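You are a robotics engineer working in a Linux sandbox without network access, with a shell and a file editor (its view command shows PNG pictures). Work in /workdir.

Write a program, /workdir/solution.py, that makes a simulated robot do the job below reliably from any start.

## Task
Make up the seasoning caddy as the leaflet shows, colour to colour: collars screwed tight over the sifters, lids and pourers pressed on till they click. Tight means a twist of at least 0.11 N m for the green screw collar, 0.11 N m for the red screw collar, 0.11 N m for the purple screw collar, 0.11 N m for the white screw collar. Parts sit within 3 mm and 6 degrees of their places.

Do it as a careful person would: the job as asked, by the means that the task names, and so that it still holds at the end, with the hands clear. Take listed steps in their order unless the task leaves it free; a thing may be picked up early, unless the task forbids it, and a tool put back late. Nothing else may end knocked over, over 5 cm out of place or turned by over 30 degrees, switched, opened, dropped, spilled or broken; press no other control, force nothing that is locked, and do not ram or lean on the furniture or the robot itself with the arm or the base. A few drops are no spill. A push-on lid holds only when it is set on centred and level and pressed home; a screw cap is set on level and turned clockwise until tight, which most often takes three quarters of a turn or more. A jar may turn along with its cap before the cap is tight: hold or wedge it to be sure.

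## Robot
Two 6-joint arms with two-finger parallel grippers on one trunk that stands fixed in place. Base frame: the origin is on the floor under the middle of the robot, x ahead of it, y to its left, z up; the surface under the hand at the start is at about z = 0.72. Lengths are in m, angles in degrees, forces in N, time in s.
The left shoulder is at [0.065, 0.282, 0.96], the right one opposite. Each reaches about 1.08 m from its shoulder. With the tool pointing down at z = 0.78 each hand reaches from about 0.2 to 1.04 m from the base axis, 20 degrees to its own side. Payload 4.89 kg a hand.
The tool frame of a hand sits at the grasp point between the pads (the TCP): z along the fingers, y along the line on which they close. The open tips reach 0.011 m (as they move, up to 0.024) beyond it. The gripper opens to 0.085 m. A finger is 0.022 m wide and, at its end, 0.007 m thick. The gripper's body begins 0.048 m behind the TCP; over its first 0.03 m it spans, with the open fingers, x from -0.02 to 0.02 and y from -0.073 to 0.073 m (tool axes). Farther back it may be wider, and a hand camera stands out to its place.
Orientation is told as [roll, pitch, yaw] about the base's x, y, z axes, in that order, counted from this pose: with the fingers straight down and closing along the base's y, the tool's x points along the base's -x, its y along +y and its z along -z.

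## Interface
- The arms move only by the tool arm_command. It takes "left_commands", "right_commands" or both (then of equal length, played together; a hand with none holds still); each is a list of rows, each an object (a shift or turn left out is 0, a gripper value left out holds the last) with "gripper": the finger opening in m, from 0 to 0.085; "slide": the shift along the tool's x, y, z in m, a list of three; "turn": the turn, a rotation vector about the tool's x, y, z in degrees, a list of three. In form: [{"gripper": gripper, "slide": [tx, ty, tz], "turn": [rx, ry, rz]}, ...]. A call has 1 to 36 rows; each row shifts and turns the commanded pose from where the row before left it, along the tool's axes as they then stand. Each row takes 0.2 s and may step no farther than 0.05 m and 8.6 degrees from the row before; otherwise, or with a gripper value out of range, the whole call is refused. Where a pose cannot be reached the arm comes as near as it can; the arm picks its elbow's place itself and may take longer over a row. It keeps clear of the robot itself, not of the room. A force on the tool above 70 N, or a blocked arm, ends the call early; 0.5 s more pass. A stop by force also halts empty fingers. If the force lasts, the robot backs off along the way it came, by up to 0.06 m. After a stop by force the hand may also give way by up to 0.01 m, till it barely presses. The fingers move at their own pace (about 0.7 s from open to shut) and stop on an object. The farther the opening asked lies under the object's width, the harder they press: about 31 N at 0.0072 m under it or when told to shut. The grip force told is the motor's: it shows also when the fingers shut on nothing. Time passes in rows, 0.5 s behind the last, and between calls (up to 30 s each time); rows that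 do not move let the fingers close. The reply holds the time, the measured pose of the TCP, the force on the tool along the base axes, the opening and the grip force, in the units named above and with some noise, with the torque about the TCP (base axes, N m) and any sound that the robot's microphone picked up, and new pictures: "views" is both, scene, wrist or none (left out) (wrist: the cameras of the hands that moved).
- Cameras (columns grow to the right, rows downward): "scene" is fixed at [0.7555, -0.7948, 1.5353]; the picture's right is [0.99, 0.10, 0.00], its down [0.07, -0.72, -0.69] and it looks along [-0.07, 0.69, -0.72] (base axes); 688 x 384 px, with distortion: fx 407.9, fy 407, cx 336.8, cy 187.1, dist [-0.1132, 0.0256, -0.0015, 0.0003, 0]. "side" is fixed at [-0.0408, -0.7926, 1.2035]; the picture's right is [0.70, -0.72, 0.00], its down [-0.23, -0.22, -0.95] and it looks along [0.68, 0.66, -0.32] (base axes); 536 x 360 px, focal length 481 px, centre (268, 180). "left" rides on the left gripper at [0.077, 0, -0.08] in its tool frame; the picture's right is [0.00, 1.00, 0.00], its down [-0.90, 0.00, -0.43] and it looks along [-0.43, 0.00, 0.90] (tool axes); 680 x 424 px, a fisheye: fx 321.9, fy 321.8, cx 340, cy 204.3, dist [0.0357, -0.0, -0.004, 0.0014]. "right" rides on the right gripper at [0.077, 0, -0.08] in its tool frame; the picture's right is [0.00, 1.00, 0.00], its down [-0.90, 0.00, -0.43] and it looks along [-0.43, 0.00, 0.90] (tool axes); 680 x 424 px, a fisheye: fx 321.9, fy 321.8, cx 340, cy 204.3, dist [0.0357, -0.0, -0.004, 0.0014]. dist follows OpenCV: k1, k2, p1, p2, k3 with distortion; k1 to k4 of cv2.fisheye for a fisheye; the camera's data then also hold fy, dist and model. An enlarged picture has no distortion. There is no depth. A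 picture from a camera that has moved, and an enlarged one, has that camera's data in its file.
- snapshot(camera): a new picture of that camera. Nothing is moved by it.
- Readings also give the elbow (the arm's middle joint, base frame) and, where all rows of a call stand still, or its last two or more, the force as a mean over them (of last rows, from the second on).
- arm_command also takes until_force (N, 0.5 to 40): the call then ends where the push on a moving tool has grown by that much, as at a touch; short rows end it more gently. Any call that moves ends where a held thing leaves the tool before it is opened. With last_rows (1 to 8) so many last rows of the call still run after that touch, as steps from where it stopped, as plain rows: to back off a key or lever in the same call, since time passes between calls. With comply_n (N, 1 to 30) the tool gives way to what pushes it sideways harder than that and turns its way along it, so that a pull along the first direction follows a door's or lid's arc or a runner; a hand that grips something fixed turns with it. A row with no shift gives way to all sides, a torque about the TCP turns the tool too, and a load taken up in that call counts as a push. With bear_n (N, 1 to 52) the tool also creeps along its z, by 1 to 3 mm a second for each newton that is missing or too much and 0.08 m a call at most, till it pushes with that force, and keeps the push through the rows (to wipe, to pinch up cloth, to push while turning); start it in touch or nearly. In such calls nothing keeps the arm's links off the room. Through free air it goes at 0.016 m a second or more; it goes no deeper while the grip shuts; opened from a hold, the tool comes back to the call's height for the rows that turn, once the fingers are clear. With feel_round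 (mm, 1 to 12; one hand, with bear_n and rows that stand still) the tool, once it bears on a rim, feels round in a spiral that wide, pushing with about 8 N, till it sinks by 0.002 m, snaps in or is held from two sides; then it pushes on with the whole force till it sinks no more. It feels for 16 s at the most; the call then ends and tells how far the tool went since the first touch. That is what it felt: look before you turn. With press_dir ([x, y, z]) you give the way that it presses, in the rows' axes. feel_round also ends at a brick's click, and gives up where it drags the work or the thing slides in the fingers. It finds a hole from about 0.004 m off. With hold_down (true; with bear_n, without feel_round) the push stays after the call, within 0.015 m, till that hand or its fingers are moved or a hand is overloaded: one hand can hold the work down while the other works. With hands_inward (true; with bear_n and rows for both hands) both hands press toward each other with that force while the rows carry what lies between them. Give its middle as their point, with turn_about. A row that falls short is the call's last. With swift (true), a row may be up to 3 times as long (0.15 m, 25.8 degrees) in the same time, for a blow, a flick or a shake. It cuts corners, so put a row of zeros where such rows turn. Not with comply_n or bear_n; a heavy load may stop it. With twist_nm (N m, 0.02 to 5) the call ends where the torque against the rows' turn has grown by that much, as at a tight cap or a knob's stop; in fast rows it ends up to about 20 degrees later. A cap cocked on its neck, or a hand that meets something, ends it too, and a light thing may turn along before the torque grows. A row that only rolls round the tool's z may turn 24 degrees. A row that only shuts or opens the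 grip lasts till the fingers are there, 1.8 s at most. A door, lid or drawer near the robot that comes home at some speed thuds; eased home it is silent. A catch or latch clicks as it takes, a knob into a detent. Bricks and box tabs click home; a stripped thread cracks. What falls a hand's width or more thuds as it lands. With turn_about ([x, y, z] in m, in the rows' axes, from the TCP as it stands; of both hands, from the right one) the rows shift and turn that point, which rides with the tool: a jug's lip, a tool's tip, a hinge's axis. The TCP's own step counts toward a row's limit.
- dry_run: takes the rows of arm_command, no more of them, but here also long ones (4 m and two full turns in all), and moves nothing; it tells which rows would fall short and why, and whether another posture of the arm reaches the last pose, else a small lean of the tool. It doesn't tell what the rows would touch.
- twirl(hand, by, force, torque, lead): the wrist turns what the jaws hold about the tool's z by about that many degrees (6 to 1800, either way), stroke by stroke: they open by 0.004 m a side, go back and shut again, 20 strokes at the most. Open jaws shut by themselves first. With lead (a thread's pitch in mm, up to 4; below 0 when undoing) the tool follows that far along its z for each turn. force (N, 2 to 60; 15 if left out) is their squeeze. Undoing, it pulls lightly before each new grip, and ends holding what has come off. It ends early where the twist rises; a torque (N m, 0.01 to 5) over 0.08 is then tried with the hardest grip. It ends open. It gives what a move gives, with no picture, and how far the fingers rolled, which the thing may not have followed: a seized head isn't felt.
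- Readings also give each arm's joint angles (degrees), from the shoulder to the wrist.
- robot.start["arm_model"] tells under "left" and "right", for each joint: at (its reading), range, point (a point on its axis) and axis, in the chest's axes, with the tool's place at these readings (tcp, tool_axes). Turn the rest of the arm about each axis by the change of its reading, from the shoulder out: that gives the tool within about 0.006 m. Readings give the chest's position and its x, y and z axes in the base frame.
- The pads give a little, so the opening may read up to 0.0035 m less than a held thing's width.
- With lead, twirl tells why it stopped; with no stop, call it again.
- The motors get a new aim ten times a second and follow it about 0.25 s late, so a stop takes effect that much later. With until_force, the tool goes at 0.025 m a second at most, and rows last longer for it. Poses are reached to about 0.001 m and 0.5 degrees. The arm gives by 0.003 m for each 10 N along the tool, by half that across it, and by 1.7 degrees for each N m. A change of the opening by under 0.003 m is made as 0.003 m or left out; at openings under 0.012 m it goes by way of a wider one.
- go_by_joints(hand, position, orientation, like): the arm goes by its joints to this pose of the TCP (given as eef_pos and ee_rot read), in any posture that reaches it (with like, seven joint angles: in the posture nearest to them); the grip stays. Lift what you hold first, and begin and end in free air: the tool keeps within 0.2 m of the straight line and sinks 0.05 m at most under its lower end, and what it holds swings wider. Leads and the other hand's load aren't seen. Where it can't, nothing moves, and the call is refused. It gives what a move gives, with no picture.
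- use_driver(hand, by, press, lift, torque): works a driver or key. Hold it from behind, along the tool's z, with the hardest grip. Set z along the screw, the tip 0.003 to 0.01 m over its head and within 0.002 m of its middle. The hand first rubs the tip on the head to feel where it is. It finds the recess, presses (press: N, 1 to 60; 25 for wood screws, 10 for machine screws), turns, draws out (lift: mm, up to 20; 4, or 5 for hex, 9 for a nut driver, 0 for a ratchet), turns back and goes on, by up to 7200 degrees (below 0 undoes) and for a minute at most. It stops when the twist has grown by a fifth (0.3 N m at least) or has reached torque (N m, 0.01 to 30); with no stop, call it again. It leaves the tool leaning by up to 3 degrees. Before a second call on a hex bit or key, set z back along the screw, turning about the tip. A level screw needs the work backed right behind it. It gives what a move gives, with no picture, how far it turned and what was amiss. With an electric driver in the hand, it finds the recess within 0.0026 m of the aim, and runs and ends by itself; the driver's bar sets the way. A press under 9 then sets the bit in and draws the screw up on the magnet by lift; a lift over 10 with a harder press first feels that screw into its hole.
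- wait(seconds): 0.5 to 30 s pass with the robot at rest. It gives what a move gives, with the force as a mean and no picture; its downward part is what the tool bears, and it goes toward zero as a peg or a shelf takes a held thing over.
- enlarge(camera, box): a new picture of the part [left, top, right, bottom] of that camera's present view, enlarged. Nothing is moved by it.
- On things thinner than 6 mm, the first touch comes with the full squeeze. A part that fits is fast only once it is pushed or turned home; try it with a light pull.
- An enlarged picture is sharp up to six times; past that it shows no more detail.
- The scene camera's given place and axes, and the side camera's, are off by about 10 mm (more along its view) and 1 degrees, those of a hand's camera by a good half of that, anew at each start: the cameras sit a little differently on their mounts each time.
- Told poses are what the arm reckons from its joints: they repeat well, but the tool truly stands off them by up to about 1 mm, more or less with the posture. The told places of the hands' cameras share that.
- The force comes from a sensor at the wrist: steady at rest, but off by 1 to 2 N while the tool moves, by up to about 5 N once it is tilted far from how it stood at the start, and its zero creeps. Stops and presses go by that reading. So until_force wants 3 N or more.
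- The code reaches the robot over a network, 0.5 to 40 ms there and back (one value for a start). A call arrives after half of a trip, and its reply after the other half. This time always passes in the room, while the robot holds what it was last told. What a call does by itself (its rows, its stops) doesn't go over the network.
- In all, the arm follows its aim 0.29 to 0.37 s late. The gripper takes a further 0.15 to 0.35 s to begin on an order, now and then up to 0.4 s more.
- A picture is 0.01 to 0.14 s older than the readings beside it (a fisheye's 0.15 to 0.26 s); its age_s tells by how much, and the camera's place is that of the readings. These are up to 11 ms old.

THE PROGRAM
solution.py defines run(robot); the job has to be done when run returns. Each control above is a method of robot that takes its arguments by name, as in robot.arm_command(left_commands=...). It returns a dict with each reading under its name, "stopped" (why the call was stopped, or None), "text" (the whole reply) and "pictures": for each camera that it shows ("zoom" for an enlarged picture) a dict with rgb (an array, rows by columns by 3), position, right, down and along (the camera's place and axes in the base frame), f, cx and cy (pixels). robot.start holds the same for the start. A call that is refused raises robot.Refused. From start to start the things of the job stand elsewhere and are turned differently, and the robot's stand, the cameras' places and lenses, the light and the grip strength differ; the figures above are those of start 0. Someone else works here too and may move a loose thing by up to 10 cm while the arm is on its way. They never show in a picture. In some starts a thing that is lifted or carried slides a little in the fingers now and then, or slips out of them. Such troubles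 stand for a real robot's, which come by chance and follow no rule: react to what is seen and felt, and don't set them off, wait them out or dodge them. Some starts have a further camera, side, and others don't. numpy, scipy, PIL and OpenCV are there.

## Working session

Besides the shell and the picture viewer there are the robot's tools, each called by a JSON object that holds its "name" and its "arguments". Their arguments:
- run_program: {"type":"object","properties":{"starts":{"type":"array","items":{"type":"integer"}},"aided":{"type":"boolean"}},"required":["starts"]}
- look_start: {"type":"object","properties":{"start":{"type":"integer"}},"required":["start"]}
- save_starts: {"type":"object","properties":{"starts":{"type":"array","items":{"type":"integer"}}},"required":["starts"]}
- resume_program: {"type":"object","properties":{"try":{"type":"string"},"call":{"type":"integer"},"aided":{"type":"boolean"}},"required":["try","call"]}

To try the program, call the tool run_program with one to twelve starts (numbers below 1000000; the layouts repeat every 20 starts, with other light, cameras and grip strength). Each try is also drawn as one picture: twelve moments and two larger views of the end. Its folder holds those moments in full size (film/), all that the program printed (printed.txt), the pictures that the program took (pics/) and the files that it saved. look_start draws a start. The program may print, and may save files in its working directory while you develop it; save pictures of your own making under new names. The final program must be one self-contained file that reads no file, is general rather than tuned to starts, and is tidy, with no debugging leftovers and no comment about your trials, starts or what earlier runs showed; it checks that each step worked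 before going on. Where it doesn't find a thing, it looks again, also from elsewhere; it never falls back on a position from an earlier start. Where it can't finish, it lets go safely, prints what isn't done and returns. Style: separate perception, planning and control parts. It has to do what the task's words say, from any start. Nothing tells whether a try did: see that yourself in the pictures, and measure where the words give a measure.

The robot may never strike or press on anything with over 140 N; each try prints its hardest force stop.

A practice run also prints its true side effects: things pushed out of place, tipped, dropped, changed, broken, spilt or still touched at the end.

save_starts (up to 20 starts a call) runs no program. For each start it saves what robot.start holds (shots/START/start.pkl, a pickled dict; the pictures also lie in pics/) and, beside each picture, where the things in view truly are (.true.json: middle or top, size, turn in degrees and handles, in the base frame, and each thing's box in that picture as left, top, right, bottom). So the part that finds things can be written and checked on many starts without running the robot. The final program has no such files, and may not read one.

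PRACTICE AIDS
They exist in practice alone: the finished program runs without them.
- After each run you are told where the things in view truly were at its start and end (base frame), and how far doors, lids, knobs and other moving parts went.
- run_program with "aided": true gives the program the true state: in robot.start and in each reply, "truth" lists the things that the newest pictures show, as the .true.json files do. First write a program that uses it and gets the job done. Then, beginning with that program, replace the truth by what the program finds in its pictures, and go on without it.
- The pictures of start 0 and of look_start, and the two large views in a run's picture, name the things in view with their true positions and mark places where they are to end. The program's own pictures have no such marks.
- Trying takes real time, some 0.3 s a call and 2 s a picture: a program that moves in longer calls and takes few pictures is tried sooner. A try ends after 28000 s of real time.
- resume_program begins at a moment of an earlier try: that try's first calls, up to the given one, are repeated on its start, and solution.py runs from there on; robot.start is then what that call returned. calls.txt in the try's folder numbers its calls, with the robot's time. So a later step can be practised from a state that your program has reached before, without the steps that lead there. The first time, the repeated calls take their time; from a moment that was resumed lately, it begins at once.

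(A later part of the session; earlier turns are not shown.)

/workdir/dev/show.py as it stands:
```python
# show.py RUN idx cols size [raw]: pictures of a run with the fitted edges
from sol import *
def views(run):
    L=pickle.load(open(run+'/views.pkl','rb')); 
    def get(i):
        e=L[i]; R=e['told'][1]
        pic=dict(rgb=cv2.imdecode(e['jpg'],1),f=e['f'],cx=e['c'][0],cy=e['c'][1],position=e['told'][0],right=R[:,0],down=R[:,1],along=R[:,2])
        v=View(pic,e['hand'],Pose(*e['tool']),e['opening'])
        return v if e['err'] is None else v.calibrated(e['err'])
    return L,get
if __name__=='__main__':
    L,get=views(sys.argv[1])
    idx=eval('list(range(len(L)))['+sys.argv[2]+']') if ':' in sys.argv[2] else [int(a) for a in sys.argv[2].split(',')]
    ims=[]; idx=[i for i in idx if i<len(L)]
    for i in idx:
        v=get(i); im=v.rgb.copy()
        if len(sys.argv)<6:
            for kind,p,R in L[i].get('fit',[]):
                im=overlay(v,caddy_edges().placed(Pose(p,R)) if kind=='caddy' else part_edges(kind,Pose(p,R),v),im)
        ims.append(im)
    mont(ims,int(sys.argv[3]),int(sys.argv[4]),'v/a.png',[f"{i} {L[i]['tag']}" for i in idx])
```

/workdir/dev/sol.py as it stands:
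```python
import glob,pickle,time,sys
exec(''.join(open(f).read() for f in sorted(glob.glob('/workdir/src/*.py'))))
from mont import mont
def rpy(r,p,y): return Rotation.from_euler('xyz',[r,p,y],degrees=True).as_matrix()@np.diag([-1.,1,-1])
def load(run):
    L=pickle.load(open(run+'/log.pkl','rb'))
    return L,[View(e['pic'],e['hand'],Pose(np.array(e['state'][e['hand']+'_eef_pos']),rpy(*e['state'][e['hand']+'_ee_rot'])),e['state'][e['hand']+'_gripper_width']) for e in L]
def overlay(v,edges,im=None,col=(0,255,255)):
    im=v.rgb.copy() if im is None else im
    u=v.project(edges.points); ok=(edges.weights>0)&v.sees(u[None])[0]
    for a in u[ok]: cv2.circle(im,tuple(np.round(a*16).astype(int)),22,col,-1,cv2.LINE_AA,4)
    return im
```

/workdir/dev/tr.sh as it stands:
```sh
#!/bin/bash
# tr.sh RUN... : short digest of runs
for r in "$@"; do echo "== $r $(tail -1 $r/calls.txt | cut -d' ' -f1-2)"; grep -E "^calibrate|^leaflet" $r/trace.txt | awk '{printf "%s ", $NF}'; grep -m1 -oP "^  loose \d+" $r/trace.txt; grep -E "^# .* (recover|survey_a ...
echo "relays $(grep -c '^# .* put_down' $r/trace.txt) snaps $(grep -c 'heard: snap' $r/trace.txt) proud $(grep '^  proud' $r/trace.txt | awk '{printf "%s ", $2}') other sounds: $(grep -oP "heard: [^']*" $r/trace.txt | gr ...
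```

{"name": "run_program", "arguments": {"starts": [0,13,16,2,5,7,9,11], "aided": true}}

```text
start 0: the program ran to its end; ended at 554 s after 359 calls; force stops 0; side effects: none; picture: runs/022_start0/film.png
truly, at the start (base frame, m): oak caddy middle [0.615, -0.1, 0.739], turned -90.0 degrees; oregano jar middle [0.474, -0.22, 0.763], turned 74.0 degrees; steel sifter middle [0.673, 0.199, 0.725], turned -31.0 degrees; chilli jar middle [0.753, -0.336, 0.763], turned -19.0 degrees; steel sifter middle [0.442, -0.01, 0.725], turned -55.0 degrees; garlic jar middle [0.773, -0.208, 0.763], turned -98.0 degrees; steel sifter middle [0.853, 0.234, 0.725], turned 13.0 degrees; parmesan jar middle [0.769, -0.082, 0.763], turned -13.0 degrees; steel sifter middle [0.7, 0.275, 0.725], turned -127.0 degrees; oil cruet middle [0.651, -0.412, 0.783], turned 179.0 degrees; vinegar cruet middle [0.879, -0.443, 0.783], turned -153.0 degrees; green screw collar middle [0.686, 0.127, 0.731], turned 156.0 degrees; green shaker lid middle [0.481, 0.203, 0.725], turned -156.0 degrees; red screw collar middle [0.512, 0.094, 0.731], turned 78.0 degrees; red shaker lid middle [0.863, 0.153, 0.725], turned 10.0 degrees; purple screw collar middle [0.597, 0.083, 0.731], turned 55.0 degrees
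truly, at the end (base frame, m): oak caddy middle [0.615, -0.1, 0.739], turned -90.0 degrees; oregano jar middle [0.474, -0.22, 0.763], turned 74.0 degrees; steel sifter middle [0.673, 0.199, 0.725], turned -31.0 degrees; chilli jar middle [0.753, -0.336, 0.763], turned -19.0 degrees; steel sifter middle [0.442, -0.01, 0.725], turned -55.0 degrees; garlic jar middle [0.773, -0.208, 0.763], turned -98.0 degrees; steel sifter middle [0.853, 0.234, 0.725], turned 13.0 degrees; parmesan jar middle [0.769, -0.082, 0.763], turned -13.0 degrees; steel sifter middle [0.7, 0.275, 0.725], turned -127.0 degrees; oil cruet middle [0.574, -0.1, 0.793], turned 180.0 degrees; vinegar cruet middle [0.655, -0.1, 0.793], turned 180.0 degrees; green screw collar middle [0.686, 0.127, 0.731], turned 156.0 degrees; green shaker lid middle [0.481, 0.203, 0.725], turned -156.0 degrees; red screw collar middle [0.512, 0.094, 0.731], turned 78.0 degrees; red shaker lid middle [0.863, 0.153, 0.725], turned 10.0 degrees; purple screw collar middle [0.597, 0.083, 0.731], turned 55.0 degrees
Trying again: the brown pourer did not go into its place.
Trying again: the yellow pourer did not go into its place.
Trying again: the yellow pourer did not go into its place.
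Trying again: the yellow pourer did not go into its place.
Trying again: the yellow pourer did not go into its place.
The caddy is made up.

start 13: the program ran to its end; ended at 616 s after 417 calls; force stops 0; side effects: none; picture: runs/022_start13/film.png
truly, at the start (base frame, m): oak caddy middle [0.665, -0.15, 0.739], turned -90.0 degrees; oregano jar middle [0.552, -0.352, 0.763], turned -164.0 degrees; steel sifter middle [0.7, 0.021, 0.725], turned 169.0 degrees; chilli jar middle [0.801, -0.295, 0.763], turned 77.0 degrees; steel sifter middle [0.439, -0.054, 0.725], turned 121.0 degrees; garlic jar middle [0.527, -0.44, 0.763], turned -157.0 degrees; steel sifter middle [0.802, 0.061, 0.725], turned -107.0 degrees; parmesan jar middle [0.527, -0.141, 0.763], turned 60.0 degrees; steel sifter middle [0.894, 0.105, 0.725], turned 28.0 degrees; oil cruet middle [0.941, -0.42, 0.783], turned 71.0 degrees; vinegar cruet middle [0.657, -0.359, 0.783], turned -132.0 degrees; green screw collar middle [0.74, 0.197, 0.731], turned 100.0 degrees; green shaker lid middle [0.827, 0.131, 0.725], turned 15.0 degrees; red screw collar middle [0.54, 0.175, 0.731], turned -64.0 degrees; red shaker lid middle [0.799, -0.013, 0.725], turned -104.0 degrees; purple screw collar middle [0.917, 0.188, 0.731], turned -28.0 degrees
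truly, at the end (base frame, m): oak caddy middle [0.665, -0.15, 0.739], turned -90.0 degrees; oregano jar middle [0.552, -0.352, 0.763], turned -164.0 degrees; steel sifter middle [0.7, 0.021, 0.725], turned 169.0 degrees; chilli jar middle [0.801, -0.295, 0.763], turned 77.0 degrees; steel sifter middle [0.439, -0.054, 0.725], turned 121.0 degrees; garlic jar middle [0.527, -0.44, 0.763], turned -157.0 degrees; steel sifter middle [0.802, 0.061, 0.725], turned -107.0 degrees; parmesan jar middle [0.527, -0.141, 0.763], turned 60.0 degrees; steel sifter middle [0.894, 0.105, 0.725], turned 28.0 degrees; oil cruet middle [0.624, -0.149, 0.793], turned 0.0 degrees; vinegar cruet middle [0.706, -0.15, 0.793], turned -180.0 degrees; green screw collar middle [0.74, 0.197, 0.731], turned 100.0 degrees; green shaker lid middle [0.827, 0.131, 0.725], turned 15.0 degrees; red screw collar middle [0.54, 0.175, 0.731], turned -64.0 degrees; red shaker lid middle [0.799, -0.013, 0.725], turned -104.0 degrees; purple screw collar middle [0.917, 0.188, 0.731], turned -28.0 degrees
Trying again: no room to put the brown pourer down.
Trying again: no room to put the brown pourer down.
Trying again: the yellow pourer did not go into its place.
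Trying again: the yellow pourer did not go into its place.
Trying again: the yellow pourer did not go into its place.
Trying again: the yellow pourer did not go into its place.
Trying again: the yellow pourer did not go into its place.
Trying again: the yellow pourer did not go into its place.
The caddy is made up.

start 16: the program ran to its end; ended at 814 s after 542 calls; force stops 0; side effects: none; picture: runs/022_start16/film.png
truly, at the start (base frame, m): oak caddy middle [0.515, -0.15, 0.739], turned -90.0 degrees; oregano jar middle [0.28, -0.332, 0.763], turned -98.0 degrees; steel sifter middle [0.665, -0.174, 0.725], turned -30.0 degrees; chilli jar middle [0.432, -0.397, 0.763], turned -46.0 degrees; steel sifter middle [0.512, 0.114, 0.725], turned 105.0 degrees; garlic jar middle [0.676, -0.268, 0.763], turned -8.0 degrees; steel sifter middle [0.535, 0.21, 0.725], turned 13.0 degrees; parmesan jar middle [0.32, -0.132, 0.763], turned -87.0 degrees; steel sifter middle [0.658, 0.2, 0.725], turned -18.0 degrees; oil cruet middle [0.531, -0.405, 0.783], turned 175.0 degrees; vinegar cruet middle [0.65, -0.423, 0.783], turned -105.0 degrees; green screw collar middle [0.347, 0.117, 0.731], turned 67.0 degrees; green shaker lid middle [0.449, 0.064, 0.725], turned 98.0 degrees; red screw collar middle [0.622, 0.123, 0.731], turned 144.0 degrees; red shaker lid middle [0.545, 0.05, 0.725], turned -97.0 degrees; purple screw collar middle [0.681, -0.035, 0.731], turned 179.0 degrees
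truly, at the end (base frame, m): oak caddy middle [0.54, -0.216, 0.739], turned -90.0 degrees; oregano jar middle [0.28, -0.332, 0.763], turned -98.0 degrees; steel sifter middle [0.665, -0.174, 0.725], turned -30.0 degrees; chilli jar middle [0.432, -0.397, 0.763], turned -46.0 degrees; steel sifter middle [0.512, 0.114, 0.725], turned 105.0 degrees; garlic jar middle [0.676, -0.268, 0.763], turned -8.0 degrees; steel sifter middle [0.535, 0.21, 0.725], turned 13.0 degrees; parmesan jar middle [0.32, -0.132, 0.763], turned -87.0 degrees; steel sifter middle [0.658, 0.2, 0.725], turned -18.0 degrees; oil cruet middle [0.499, -0.215, 0.793], turned 179.0 degrees; vinegar cruet middle [0.58, -0.215, 0.793], turned -91.0 degrees; green screw collar middle [0.347, 0.117, 0.731], turned 67.0 degrees; green shaker lid middle [0.449, 0.064, 0.725], turned 98.0 degrees; red screw collar middle [0.622, 0.123, 0.731], turned 144.0 degrees; red shaker lid middle [0.545, 0.05, 0.725], turned -97.0 degrees; purple screw collar middle [0.681, -0.035, 0.731], turned 179.0 degrees
Trying again: the caddy is not where it was.
Trying again: no room to put the brown pourer down.
Trying again: the brown pourer is not where it was.
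Trying again: the yellow pourer is not where it was.
Trying again: the yellow pourer is not where it was.
Trying again: no room to put the yellow pourer down.
Trying again: the yellow pourer did not go into its place.
Trying again: the yellow pourer did not go into its place.
Trying again: the yellow pourer did not go into its place.
Trying again: the yellow pourer did not go into its place.
Trying again: the yellow pourer did not go into its place.
Giving up: the yellow pourer did not go into its place.
Not done: pourer (yellow).

start 2: the program ran to its end; ended at 440 s after 288 calls; force stops 0; side effects: none; picture: runs/022_start2/film.png
truly, at the start (base frame, m): oak caddy middle [0.615, -0.2, 0.739], turned -90.0 degrees; oregano jar middle [0.452, -0.121, 0.763], turned 14.0 degrees; steel sifter middle [0.76, -0.218, 0.725], turned 86.0 degrees; chilli jar middle [0.443, -0.213, 0.763], turned -85.0 degrees; steel sifter middle [0.761, -0.088, 0.725], turned 91.0 degrees; garlic jar middle [0.627, -0.436, 0.763], turned 13.0 degrees; steel sifter middle [0.362, 0.083, 0.725], turned -121.0 degrees; parmesan jar middle [0.456, -0.457, 0.763], turned -126.0 degrees; steel sifter middle [0.621, -0.023, 0.725], turned 99.0 degrees; oil cruet middle [0.722, -0.517, 0.783], turned 164.0 degrees; vinegar cruet middle [0.75, -0.399, 0.783], turned -72.0 degrees; green screw collar middle [0.85, 0.087, 0.731], turned -2.0 degrees; green shaker lid middle [0.763, 0.066, 0.725], turned 138.0 degrees; red screw collar middle [0.449, 0.034, 0.731], turned -100.0 degrees; red shaker lid middle [0.687, 0.14, 0.725], turned 125.0 degrees; purple screw collar middle [0.715, -0.019, 0.731], turned 56.0 degrees
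truly, at the end (base frame, m): oak caddy middle [0.615, -0.2, 0.739], turned -90.0 degrees; oregano jar middle [0.452, -0.121, 0.763], turned 14.0 degrees; steel sifter middle [0.76, -0.218, 0.725], turned 86.0 degrees; chilli jar middle [0.443, -0.213, 0.763], turned -85.0 degrees; steel sifter middle [0.761, -0.088, 0.725], turned 91.0 degrees; garlic jar middle [0.627, -0.436, 0.763], turned 13.0 degrees; steel sifter middle [0.362, 0.083, 0.725], turned -121.0 degrees; parmesan jar middle [0.456, -0.457, 0.763], turned -126.0 degrees; steel sifter middle [0.621, -0.023, 0.725], turned 99.0 degrees; oil cruet middle [0.574, -0.2, 0.793], turned 180.0 degrees; vinegar cruet middle [0.657, -0.2, 0.793], turned -90.0 degrees; green screw collar middle [0.85, 0.087, 0.731], turned -2.0 degrees; green shaker lid middle [0.763, 0.066, 0.725], turned 138.0 degrees; red screw collar middle [0.449, 0.034, 0.731], turned -100.0 degrees; red shaker lid middle [0.687, 0.14, 0.725], turned 125.0 degrees; purple screw collar middle [0.715, -0.019, 0.731], turned 56.0 degrees
Trying again: the yellow pourer is not where it was.
Trying again: the yellow pourer did not go into its place.
Trying again: the yellow pourer did not go into its place.
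Trying again: the yellow pourer did not go into its place.
The caddy is made up.

start 5: the program ran to its end; ended at 606 s after 411 calls; force stops 0; side effects: none; picture: runs/022_start5/film.png
truly, at the start (base frame, m): oak caddy middle [0.679, -0.126, 0.739], turned -85.0 degrees; oregano jar middle [0.483, -0.177, 0.763], turned 13.0 degrees; steel sifter middle [0.746, 0.102, 0.725], turned 55.0 degrees; chilli jar middle [0.513, -0.331, 0.763], turned -80.0 degrees; steel sifter middle [0.612, 0.254, 0.725], turned -139.0 degrees; garlic jar middle [0.825, -0.166, 0.763], turned -102.0 degrees; steel sifter middle [0.929, 0.207, 0.725], turned -110.0 degrees; parmesan jar middle [0.527, -0.09, 0.763], turned 60.0 degrees; steel sifter middle [0.86, 0.216, 0.725], turned 108.0 degrees; oil cruet middle [0.632, -0.347, 0.783], turned 51.0 degrees; vinegar cruet middle [0.81, -0.351, 0.783], turned -156.0 degrees; green screw collar middle [0.779, 0.236, 0.731], turned -51.0 degrees; green shaker lid middle [0.676, 0.293, 0.725], turned 90.0 degrees; red screw collar middle [0.515, 0.133, 0.731], turned -69.0 degrees; red shaker lid middle [0.678, 0.082, 0.725], turned -76.0 degrees; purple screw collar middle [0.822, 0.028, 0.731], turned 2.0 degrees
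truly, at the end (base frame, m): oak caddy middle [0.679, -0.126, 0.739], turned -85.0 degrees; oregano jar middle [0.483, -0.177, 0.763], turned 13.0 degrees; steel sifter middle [0.746, 0.102, 0.725], turned 55.0 degrees; chilli jar middle [0.513, -0.331, 0.763], turned -80.0 degrees; steel sifter middle [0.612, 0.254, 0.725], turned -139.0 degrees; garlic jar middle [0.825, -0.166, 0.763], turned -102.0 degrees; steel sifter middle [0.929, 0.207, 0.725], turned -110.0 degrees; parmesan jar middle [0.527, -0.09, 0.763], turned 60.0 degrees; steel sifter middle [0.86, 0.216, 0.725], turned 108.0 degrees; oil cruet middle [0.637, -0.13, 0.793], turned 5.0 degrees; vinegar cruet middle [0.719, -0.122, 0.793], turned -175.0 degrees; green screw collar middle [0.779, 0.236, 0.731], turned -51.0 degrees; green shaker lid middle [0.676, 0.293, 0.725], turned 90.0 degrees; red screw collar middle [0.515, 0.133, 0.731], turned -69.0 degrees; red shaker lid middle [0.678, 0.082, 0.725], turned -76.0 degrees; purple screw collar middle [0.822, 0.028, 0.731], turned 2.0 degrees
Trying again: no room to put the brown pourer down.
Trying again: no room to put the brown pourer down.
Trying again: no room to put the yellow pourer down.
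Trying again: no room to put the yellow pourer down.
Trying again: no room to put the yellow pourer down.
Trying again: no room to put the yellow pourer down.
Trying again: no room to put the yellow pourer down.
Trying again: no room to put the yellow pourer down.
Trying again: no room to put the yellow pourer down.
Trying again: the yellow pourer is not where it was.
Giving up: the yellow pourer is not where it was.
Not done: pourer (yellow).

start 7: the program ran to its end; ended at 316 s after 209 calls; force stops 0; side effects: none; picture: runs/022_start7/film.png
truly, at the start (base frame, m): oak caddy middle [0.442, -0.205, 0.739], turned -21.0 degrees; oregano jar middle [0.657, -0.33, 0.763], turned 86.0 degrees; steel sifter middle [0.794, 0.093, 0.725], turned -178.0 degrees; chilli jar middle [0.454, -0.54, 0.763], turned 13.0 degrees; steel sifter middle [0.849, 0.117, 0.725], turned -178.0 degrees; garlic jar middle [0.395, -0.418, 0.763], turned 146.0 degrees; steel sifter middle [0.564, 0.047, 0.725], turned 52.0 degrees; parmesan jar middle [0.523, -0.45, 0.763], turned -102.0 degrees; steel sifter middle [0.656, 0.083, 0.725], turned -99.0 degrees; oil cruet middle [0.754, -0.505, 0.783], turned -22.0 degrees; vinegar cruet middle [0.711, -0.41, 0.783], turned -102.0 degrees; green screw collar middle [0.681, -0.085, 0.731], turned 161.0 degrees; green shaker lid middle [0.462, -0.009, 0.725], turned -18.0 degrees; red screw collar middle [0.506, 0.118, 0.731], turned -79.0 degrees; red shaker lid middle [0.397, 0.067, 0.725], turned 15.0 degrees; purple screw collar middle [0.378, -0.031, 0.731], turned 96.0 degrees
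truly, at the end (base frame, m): oak caddy middle [0.442, -0.205, 0.739], turned -21.0 degrees; oregano jar middle [0.657, -0.33, 0.763], turned 86.0 degrees; steel sifter middle [0.794, 0.093, 0.725], turned -178.0 degrees; chilli jar middle [0.454, -0.54, 0.763], turned 13.0 degrees; steel sifter middle [0.849, 0.117, 0.725], turned -178.0 degrees; garlic jar middle [0.395, -0.418, 0.763], turned 146.0 degrees; steel sifter middle [0.564, 0.047, 0.725], turned 52.0 degrees; parmesan jar middle [0.523, -0.45, 0.763], turned -102.0 degrees; steel sifter middle [0.656, 0.083, 0.725], turned -99.0 degrees; oil cruet middle [0.426, -0.243, 0.793], turned 68.0 degrees; vinegar cruet middle [0.456, -0.167, 0.793], turned -22.0 degrees; green screw collar middle [0.681, -0.085, 0.731], turned 161.0 degrees; green shaker lid middle [0.462, -0.009, 0.725], turned -18.0 degrees; red screw collar middle [0.506, 0.118, 0.731], turned -79.0 degrees; red shaker lid middle [0.397, 0.067, 0.725], turned 15.0 degrees; purple screw collar middle [0.378, -0.031, 0.731], turned 96.0 degrees
Trying again: the brown pourer is not where it was.
Trying again: the brown pourer is not where it was.
Trying again: the brown pourer is not where it was.
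Trying again: the brown pourer is not where it was.
Trying again: the brown pourer is not where it was.
Trying again: the brown pourer is not where it was.
Trying again: the brown pourer is not where it was.
Trying again: the brown pourer is not where it was.
Giving up: the brown pourer is not where it was.
Not done: pourer (brown), pourer (yellow).

start 9: the program ran to its end; ended at 486 s after 320 calls; force stops 0; side effects: none; picture: runs/022_start9/film.png
truly, at the start (base frame, m): oak caddy middle [0.526, -0.056, 0.739], turned -87.0 degrees; oregano jar middle [0.316, -0.047, 0.763], turned -4.0 degrees; steel sifter middle [0.558, 0.219, 0.725], turned -120.0 degrees; chilli jar middle [0.334, -0.37, 0.763], turned 70.0 degrees; steel sifter middle [0.778, 0.281, 0.725], turned -120.0 degrees; garlic jar middle [0.482, -0.322, 0.763], turned 173.0 degrees; steel sifter middle [0.481, 0.306, 0.725], turned -77.0 degrees; parmesan jar middle [0.538, -0.248, 0.763], turned -2.0 degrees; steel sifter middle [0.693, 0.247, 0.725], turned -170.0 degrees; oil cruet middle [0.556, -0.367, 0.783], turned 99.0 degrees; vinegar cruet middle [0.618, -0.264, 0.783], turned -123.0 degrees; green screw collar middle [0.437, 0.222, 0.731], turned 113.0 degrees; green shaker lid middle [0.33, 0.179, 0.725], turned 102.0 degrees; red screw collar middle [0.521, 0.141, 0.731], turned -135.0 degrees; red shaker lid middle [0.639, 0.152, 0.725], turned 158.0 degrees; purple screw collar middle [0.676, -0.007, 0.731], turned -156.0 degrees
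truly, at the end (base frame, m): oak caddy middle [0.526, -0.056, 0.739], turned -87.0 degrees; oregano jar middle [0.316, -0.047, 0.763], turned -4.0 degrees; steel sifter middle [0.558, 0.219, 0.725], turned -120.0 degrees; chilli jar middle [0.334, -0.37, 0.763], turned 70.0 degrees; steel sifter middle [0.778, 0.281, 0.725], turned -120.0 degrees; garlic jar middle [0.482, -0.322, 0.763], turned 173.0 degrees; steel sifter middle [0.481, 0.306, 0.725], turned -77.0 degrees; parmesan jar middle [0.538, -0.248, 0.763], turned -2.0 degrees; steel sifter middle [0.693, 0.247, 0.725], turned -170.0 degrees; oil cruet middle [0.484, -0.058, 0.793], turned 92.0 degrees; vinegar cruet middle [0.566, -0.054, 0.793], turned -87.0 degrees; green screw collar middle [0.437, 0.222, 0.731], turned 113.0 degrees; green shaker lid middle [0.33, 0.179, 0.725], turned 102.0 degrees; red screw collar middle [0.521, 0.141, 0.731], turned -135.0 degrees; red shaker lid middle [0.639, 0.152, 0.725], turned 158.0 degrees; purple screw collar middle [0.676, -0.007, 0.731], turned -156.0 degrees
Trying again: no room to put the brown pourer down.
Trying again: no room to put the brown pourer down.
Trying again: no room to put the brown pourer down.
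Trying again: no room to put the brown pourer down.
Trying again: no room to put the brown pourer down.
Trying again: no room to put the brown pourer down.
Trying again: no room to put the brown pourer down.
Trying again: no room to put the brown pourer down.
Giving up: no room to put the brown pourer down.
Not done: pourer (brown), pourer (yellow).

start 11: the program ran to its end; ended at 562 s after 382 calls; force stops 0; side effects: none; picture: runs/022_start11/film.png
truly, at the start (base frame, m): oak caddy middle [0.518, -0.105, 0.739], turned -92.0 degrees; oregano jar middle [0.53, -0.29, 0.763], turned -87.0 degrees; steel sifter middle [0.287, 0.051, 0.725], turned -108.0 degrees; chilli jar middle [0.491, -0.384, 0.763], turned -55.0 degrees; steel sifter middle [0.354, -0.057, 0.725], turned -140.0 degrees; garlic jar middle [0.288, -0.277, 0.763], turned 130.0 degrees; steel sifter middle [0.344, 0.255, 0.725], turned -81.0 degrees; parmesan jar middle [0.376, -0.365, 0.763], turned 152.0 degrees; steel sifter middle [0.744, 0.172, 0.725], turned -54.0 degrees; oil cruet middle [0.598, -0.393, 0.783], turned 143.0 degrees; vinegar cruet middle [0.662, -0.264, 0.783], turned -49.0 degrees; green screw collar middle [0.631, 0.196, 0.731], turned 65.0 degrees; green shaker lid middle [0.529, 0.147, 0.725], turned -113.0 degrees; red screw collar middle [0.425, 0.221, 0.731], turned -51.0 degrees; red shaker lid middle [0.666, -0.126, 0.725], turned -119.0 degrees; purple screw collar middle [0.532, 0.247, 0.731], turned -80.0 degrees
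truly, at the end (base frame, m): oak caddy middle [0.518, -0.105, 0.739], turned -92.0 degrees; oregano jar middle [0.53, -0.29, 0.763], turned -87.0 degrees; steel sifter middle [0.287, 0.051, 0.725], turned -108.0 degrees; chilli jar middle [0.491, -0.384, 0.763], turned -55.0 degrees; steel sifter middle [0.354, -0.057, 0.725], turned -140.0 degrees; garlic jar middle [0.288, -0.277, 0.763], turned 130.0 degrees; steel sifter middle [0.344, 0.255, 0.725], turned -81.0 degrees; parmesan jar middle [0.376, -0.365, 0.763], turned 152.0 degrees; steel sifter middle [0.744, 0.172, 0.725], turned -54.0 degrees; oil cruet middle [0.476, -0.103, 0.793], turned 178.0 degrees; vinegar cruet middle [0.559, -0.106, 0.793], turned -92.0 degrees; green screw collar middle [0.631, 0.196, 0.731], turned 65.0 degrees; green shaker lid middle [0.529, 0.147, 0.725], turned -113.0 degrees; red screw collar middle [0.425, 0.221, 0.731], turned -51.0 degrees; red shaker lid middle [0.666, -0.126, 0.725], turned -119.0 degrees; purple screw collar middle [0.532, 0.247, 0.731], turned -80.0 degrees
Trying again: no room to put the brown pourer down.
Trying again: the brown pourer is not where it was.
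Trying again: the brown pourer is not where it was.
Trying again: the brown pourer is not where it was.
Trying again: no room to put the brown pourer down.
Trying again: no room to put the brown pourer down.
Trying again: no room to put the brown pourer down.
Trying again: the brown pourer is not where it was.
Giving up: the brown pourer is not where it was.
Not done: pourer (brown), pourer (yellow).
```

```bash
cd /workdir && dev/tr.sh runs/022_* | cut -c1-200 | grep -v recover; grep -n "pourer" runs/022_start0/trace.txt | head -3 | cut -c1-100; sed -n '/fill pourer brown/,$p' runs/022_start0/trace.txt | cut -c1-220 | head -90
```

```text
== runs/022_start0 359 553.6
0.96 0.97 0.68 0.97   loose 20
relays 4 snaps 2 proud -0.3  other sounds: 
== runs/022_start11 382 562.4
0.97 0.95 0.64 0.94   loose 19
# 219.2 survey_again (0.03, 0.08)
relays 9 snaps 0 proud  other sounds: 
== runs/022_start13 417 615.7
0.96 0.94 0.69 0.96   loose 18
relays 8 snaps 2 proud -0.4 -0.3  other sounds: 
== runs/022_start16 542 814.3
0.95 0.97 0.65 0.53   loose 20
# 175.8 find_caddy
# 369.9 survey_again (0.03, 0.08)
relays 9 snaps 1 proud 0.0  other sounds: 
== runs/022_start2 288 440.1
0.96 0.95 0.72 0.95   loose 20
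relays 1 snaps 2 proud -0.7 -0.8  other sounds: 
== runs/022_start5 411 605.5
0.97 0.97 0.69 0.97   loose 19
relays 19 snaps 1 proud 0.3  other sounds: 
== runs/022_start7 209 316.2
0.97 0.97 0.71 0.96   loose 19
relays 0 snaps 0 proud  other sounds: 
== runs/022_start9 320 486.1
0.98 0.96 0.64 0.97   loose 20
relays 16 snaps 0 proud  other sounds: 
6:  loose 20 ['sifter 0.699 0.274 1.56', 'sifter 0.673 0.198 1.54', 'purple lid 0.594 0.215 1.46', '
29:# 226.7 fill pourer brown
30:# 226.7 take right brown pourer ([628.5, -273.5, 751.9], 104, 'lean', 0)
# 226.7 fill pourer brown
# 226.7 take right brown pourer ([628.5, -273.5, 751.9], 104, 'lean', 0)
 pic 42 table brown pourer [630.9, -284.9, 734.0] d [-0.6, 0.8] -0.0 q 0.71
 pic 43 table brown pourer [631.1, -284.3, 734.0] d [0.2, 0.6] 0.3 q 0.53
 pic 44 hand brown pourer [12.0, 0.3, 18.3] d [-0.2, 0.3, 0.0] [0.0, 0.0, -0.2] q 0.61 w 0.0284
# 243.9 put_down right 
 pic 45 hand brown pourer [12.6, 0.2, 17.6] d [0.6, -0.1, -0.7] [-0.0, 0.7, 0.0] q 0.77 w 0.0284
    259.3 arm_command {'until_force': 4} [486.3, -348.1, 752.3] F [0.2, 0.0, 0.2] T [0.01, -0.01, 0.01] w 0.0284 ['stopped in row 9 (right hand): UF']
# 262.1 take right brown pourer ([503.5, -346.5, 746.2], 4, 'lean', 55)
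 pic 46 table brown pourer [474.3, -351.2, 734.2] d [0.4, -2.7] -0.1 q 0.65
 pic 47 table brown pourer [474.2, -350.9, 734.2] d [-0.1, 0.4] -1.2 q 0.58
 pic 48 hand brown pourer [7.2, 0.0, 31.4] d [0.0, 0.0, 0.0] [-0.0, -0.0, -0.8] q 0.58 w 0.0276
# 277.9 put_down right 
 pic 49 hand brown pourer [7.1, 0.0, 31.4] d [-0.0, 0.0, 0.0] [0.0, 0.0, 0.5] q 0.63 w 0.0276
    294.8 arm_command {'until_force': 4} [474.4, -355.6, 750.3] F [-0.8, 0.5, -3.5] T [0.1, -0.38, -0.04] w 0.0276 ['stopped in row 9 (right hand): UF']
# 297.9 take right brown pourer ([483.7, -347.8, 747.9], 10, 'lean', 0)
 pic 50 table brown pourer [484.3, -347.4, 720.0] d [0.6, 0.4] 0.0 q 0.46
 pic 51 table brown pourer [484.1, -347.2, 720.0] d [-0.2, 0.2] 0.0 q 0.55
 pic 52 hand brown pourer [0.3, 0.0, 27.1] d [-0.1, 0.0, 0.0] [0.0, 0.0, 0.0] q 0.55 w 0.028
 pic 53 caddy [614.8, -100.5] d [0.1, -0.1] 0.0 q 0.97
 pic 54 hand brown pourer [0.4, 0.1, 27.1] d [0.0, 0.1, 0.0] [0.0, 0.0, 0.0] q 0.55 w 0.028
 pic 55 top brown cruet [655.0, -100.3, 730.0] d [-0.4, -0.1] 0.0 q 0.84
 pic 56 hand brown pourer [0.9, 0.1, 26.2] d [0.6, 0.0, -0.9] [0.2, -0.4, -0.0] q 0.64 w 0.028
    329.1 arm_command {'until_force': 4} [656.3, -100.4, 881.1] F [-0.4, 0.4, 0.0] T [-0.09, -0.02, 0.02] w 0.028 ['stopped in row 4 (right hand): UF']
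# 329.1 recover the brown pourer did not go into its place
 pic 57 caddy [615.1, -100.5] d [0.3, -0.0] -0.0 q 0.97
 pic 58 hand brown pourer [3.4, 0.3, 21.5] d [2.4, 0.1, -4.7] [-0.1, -2.1, -0.0] q 0.65 w 0.028
 pic 59 top brown cruet [655.0, -100.0, 730.0] d [-0.3, 0.3] 0.0 q 0.83
 pic 60 hand brown pourer [0.9, 0.2, 26.2] d [-2.4, -0.1, 4.7] [-0.0, 2.2, 0.0] q 0.64 w 0.028
    342.3 arm_command {'until_force': 4} [656.1, -99.8, 870.6] F [0.2, 0.0, 0.1] T [-0.09, 0.1, 0.03] w 0.028 ['stopped in row 10 (right hand): UF']
    345.0 arm_command {'until_force': 15} [656.1, -99.8, 870.5] F [-0.3, 0.3, 1.4] T [-0.11, 0.04, 0.03] w 0.028 ['stopped in row 11 (right hand): UF']
 pic 61 top brown pourer [655.7, -99.9, 842.0] d [0.7, 0.2] 0.0 q 0.43
 pic 62 caddy [615.2, -100.3] d [0.1, 0.2] -0.0 q 0.96
 pic 63 top brown pourer [654.9, -100.1, 842.0] d [-0.2, -0.2] 0.0 q 0.44
 pic 64 caddy [615.2, -100.6] d [-0.0, -0.2] -0.0 q 0.98
 pic 65 top brown pourer [655.4, -100.8, 842.0] d [0.4, -0.7] 0.0 q 0.47
# 362.3 press_top pourer brown 35
    369.0 arm_command {'until_force': 4} [655.8, -100.8, 887.7] F [0.1, -0.9, 0.2] T [0.11, 0.03, 0.02] w 0.014 ['stopped in row 9 (right hand): UF']
    373.3 arm_command {'until_force': 35} [655.8, -100.7, 886.4] F [-1.0, 0.1, 2.6] T [-0.03, 0.06, 0.01] w 0.0136 ['heard: snap', 'stopped in row 19 (right hand): UF']
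  proud -0.3
# 374.8 fill pourer yellow
# 374.8 take right yellow pourer ([749.4, 87.0, 751.9], -4, 'lean', 0)
 pic 66 table yellow pourer [737.6, 88.8, 734.0] d [0.7, 0.9] 0.2 q 0.64
 pic 67 table yellow pourer [738.0, 89.0, 734.0] d [0.5, 0.2] -0.5 q 0.54
 pic 68 hand yellow pourer [13.6, 0.2, 17.0] d [0.7, 0.2, -1.1] [-0.0, 0.6, -0.2] q 0.77 w 0.0284
# 390.2 put_down right 
 pic 69 hand yellow pourer [14.5, 0.3, 16.8] d [0.9, 0.0, -0.2] [-0.0, -4.2, 0.4] q 0.71 w 0.0284
    406.1 arm_command {'until_force': 4} [489.1, -347.6, 752.5] F [0.6, 0.1, 0.7] T [0.0, 0.01, 0.02] w 0.0284 ['stopped in row 8 (right hand): UF']
# 409.1 take right yellow pourer ([502.6, -343.5, 746.2], 16, 'lean', 55)
 pic 70 table yellow pourer [473.8, -349.6, 734.2] d [-0.3, 1.9] -0.1 q 0.61
 pic 71 table yellow pourer [473.5, -349.6, 734.2] d [-0.3, 0.0] 0.9 q 0.59
 pic 72 hand yellow pourer [6.0, 0.2, 31.2] d [0.0, 0.2, -0.0] [-0.0, -0.0, 0.7] q 0.59 w 0.0276
# 424.8 put_down right 
 pic 73 hand yellow pourer [5.9, 0.3, 31.2] d [-0.1, 0.1, -0.0] [0.0, -0.0, -0.2] q 0.65 w 0.0276
    441.5 arm_command {'until_force': 4} [472.1, -344.3, 749.2] F [-0.2, 2.2, -1.3] T [-0.29, -0.1, -0.12] w 0.0276 ['stopped in row 10 (right hand): UF']
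# 444.6 take right yellow pourer ([484.4, -348.5, 747.9], 10, 'lean', 0)
 pic 74 table yellow pourer [484.8, -349.0, 720.0] d [0.4, -0.4] 0.0 q 0.53
 pic 75 table yellow pourer [485.0, -348.7, 720.0] d [0.2, 0.2] 0.0 q 0.51
 pic 76 hand yellow pourer [0.3, 0.1, 27.8] d [0.1, 0.1, 0.0] [0.0, 0.0, 0.0] q 0.56 w 0.028
 pic 77 caddy [615.5, -100.1] d [0.3, 0.4] 0.0 q 0.91
 pic 78 hand yellow pourer [0.3, 0.0, 27.8] d [-0.0, -0.0, 0.0] [0.0, 0.0, 0.0] q 0.56 w 0.028
 pic 79 top yellow cruet [574.3, -99.9, 730.0] d [-0.6, -0.2] 0.0 q 0.83
 pic 80 hand yellow pourer [3.0, 0.2, 22.8] d [2.6, 0.2, -5.0] [0.1, -2.3, -0.0] q 0.68 w 0.028
    474.7 arm_command {'until_force': 4} [577.8, -98.2, 883.0] F [0.5, -0.5, -0.5] T [0.06, 0.07, 0.02] w 0.028 ['stopped in row 3 (right hand): UF']
# 474.7 recover the yellow pourer did not go into its place
 pic 81 caddy [615.1, -100.1] d [-0.4, -0.0] 0.0 q 0.9
 pic 82 hand yellow pourer [1.3, 0.2, 26.7] d [-1.7, -0.0, 3.8] [-0.3, 3.5, -0.0] q 0.61 w 0.028
 pic 83 top yellow cruet [574.2, -100.1, 730.0] d [0.3, -0.2] 0.0 q 0.82
 pic 84 hand yellow pourer [3.8, 0.3, 21.6] d [2.5, 0.1, -5.1] [0.1, -2.7, 0.0] q 0.63 w 0.028
    485.1 arm_command {'until_force': 4} [577.8, -98.4, 881.9] F [0.5, -0.4, -0.4] T [0.04, 0.08, 0.02] w 0.028 ['stopped in row 3 (right hand): UF']
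# 485.1 recover the yellow pourer did not go into its place
 pic 85 caddy [615.1, -100.2] d [-0.0, -0.1] -0.0 q 0.99
 pic 86 hand yellow pourer [4.5, 0.4, 21.6] d [0.7, 0.1, 0.1] [-0.4, 4.0, -0.0] q 0.7 w 0.028
 pic 87 top yellow cruet [573.4, -100.0, 730.0] d [-0.8, 0.2] 0.0 q 0.73
 pic 88 hand yellow pourer [4.5, 0.4, 21.6] d [0.0, -0.0, 0.0] [0.0, 0.0, 0.0] q 0.6 w 0.028
    501.9 arm_command {'until_force': 4} [571.7, -96.8, 883.0] F [0.1, -0.6, 0.0] T [0.1, 0.08, 0.02] w 0.028 ['stopped in row 3 (right hand): UF']
# 501.9 recover the yellow pourer did not go into its place
 pic 89 caddy [615.1, -100.0] d [0.0, 0.2] 0.0 q 0.93
 pic 90 hand yellow pourer [2.1, 0.3, 26.4] d [-2.3, -0.1, 4.8] [0.1, 2.7, -0.0] q 0.61 w 0.028
 pic 91 top yellow cruet [574.1, -100.1, 730.0] d [0.6, -0.3] 0.0 q 0.83
 pic 92 hand yellow pourer [2.1, 0.2, 26.4] d [-0.0, -0.0, 0.0] [0.0, 0.0, 0.0] q 0.59 w 0.028
    522.1 arm_command {'until_force': 4} [573.6, -99.9, 881.0] F [0.4, -0.2, -1.5] T [0.03, 0.08, 0.02] w 0.028 ['stopped in row 5 (right hand): UF']
# 522.1 recover the yellow pourer did not go into its place
 pic 93 caddy [615.2, -100.0] d [0.1, 0.1] -0.0 q 0.96
 pic 94 hand yellow pourer [2.1, 0.3, 26.4] d [0.0, 0.0, 0.0] [0.0, 0.0, 0.0] q 0.62 w 0.028
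 pic 95 top yellow cruet [573.7, -100.1, 730.0] d [-0.4, -0.0] 0.0 q 0.85
 pic 96 hand yellow pourer [2.1, 0.3, 26.4] d [-0.0, 0.0, 0.0] [0.0, 0.0, 0.0] q 0.65 w 0.028
    539.9 arm_command {'until_force': 4} [573.6, -100.5, 870.8] F [1.1, -0.8, 0.2] T [0.05, 0.16, 0.05] w 0.028 ['stopped in row 11 (right hand): UF']
    542.4 arm_command {'until_force': 15} [574.3, -100.5, 869.8] F [0.1, 0.0, -1.8] T [0.12, 0.05, 0.05] w 0.028 ['heard: snap', 'stopped in row 10 (right hand): UF']
 pic 97 top yellow pourer [574.0, -100.1, 842.0] d [0.3, 0.1] 0.0 q 0.5
```

View /workdir/runs/022_start0/film.png

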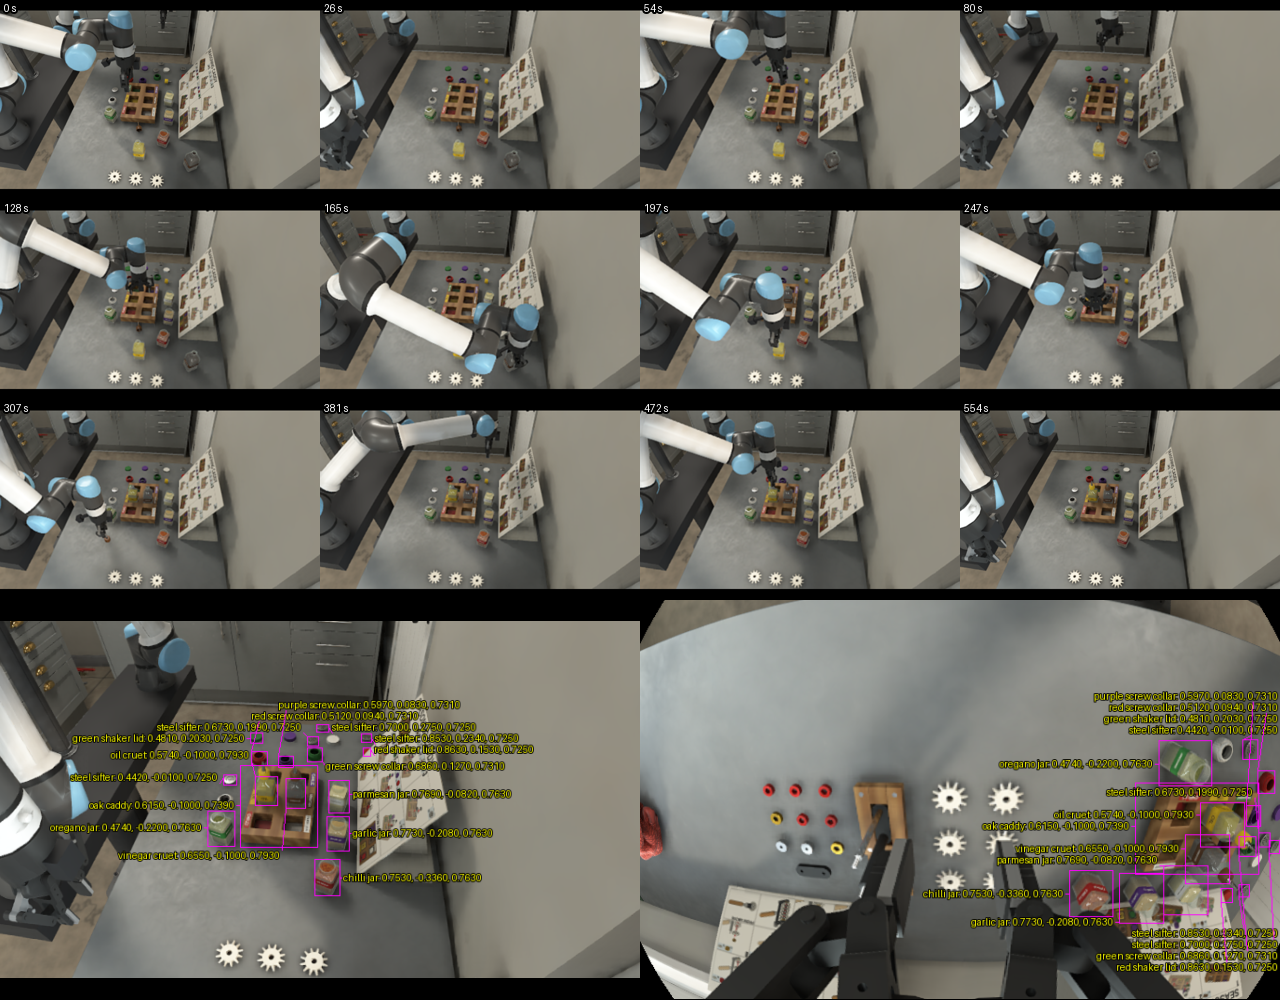

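```bash
cd /workdir && PYTHONPATH=$PYTHONPATH:dev python3 dev/show.py runs/022_start0 42,43,45,47,48,50,51,52,56,58,61,80 4 480
```

```text
(no output)
```

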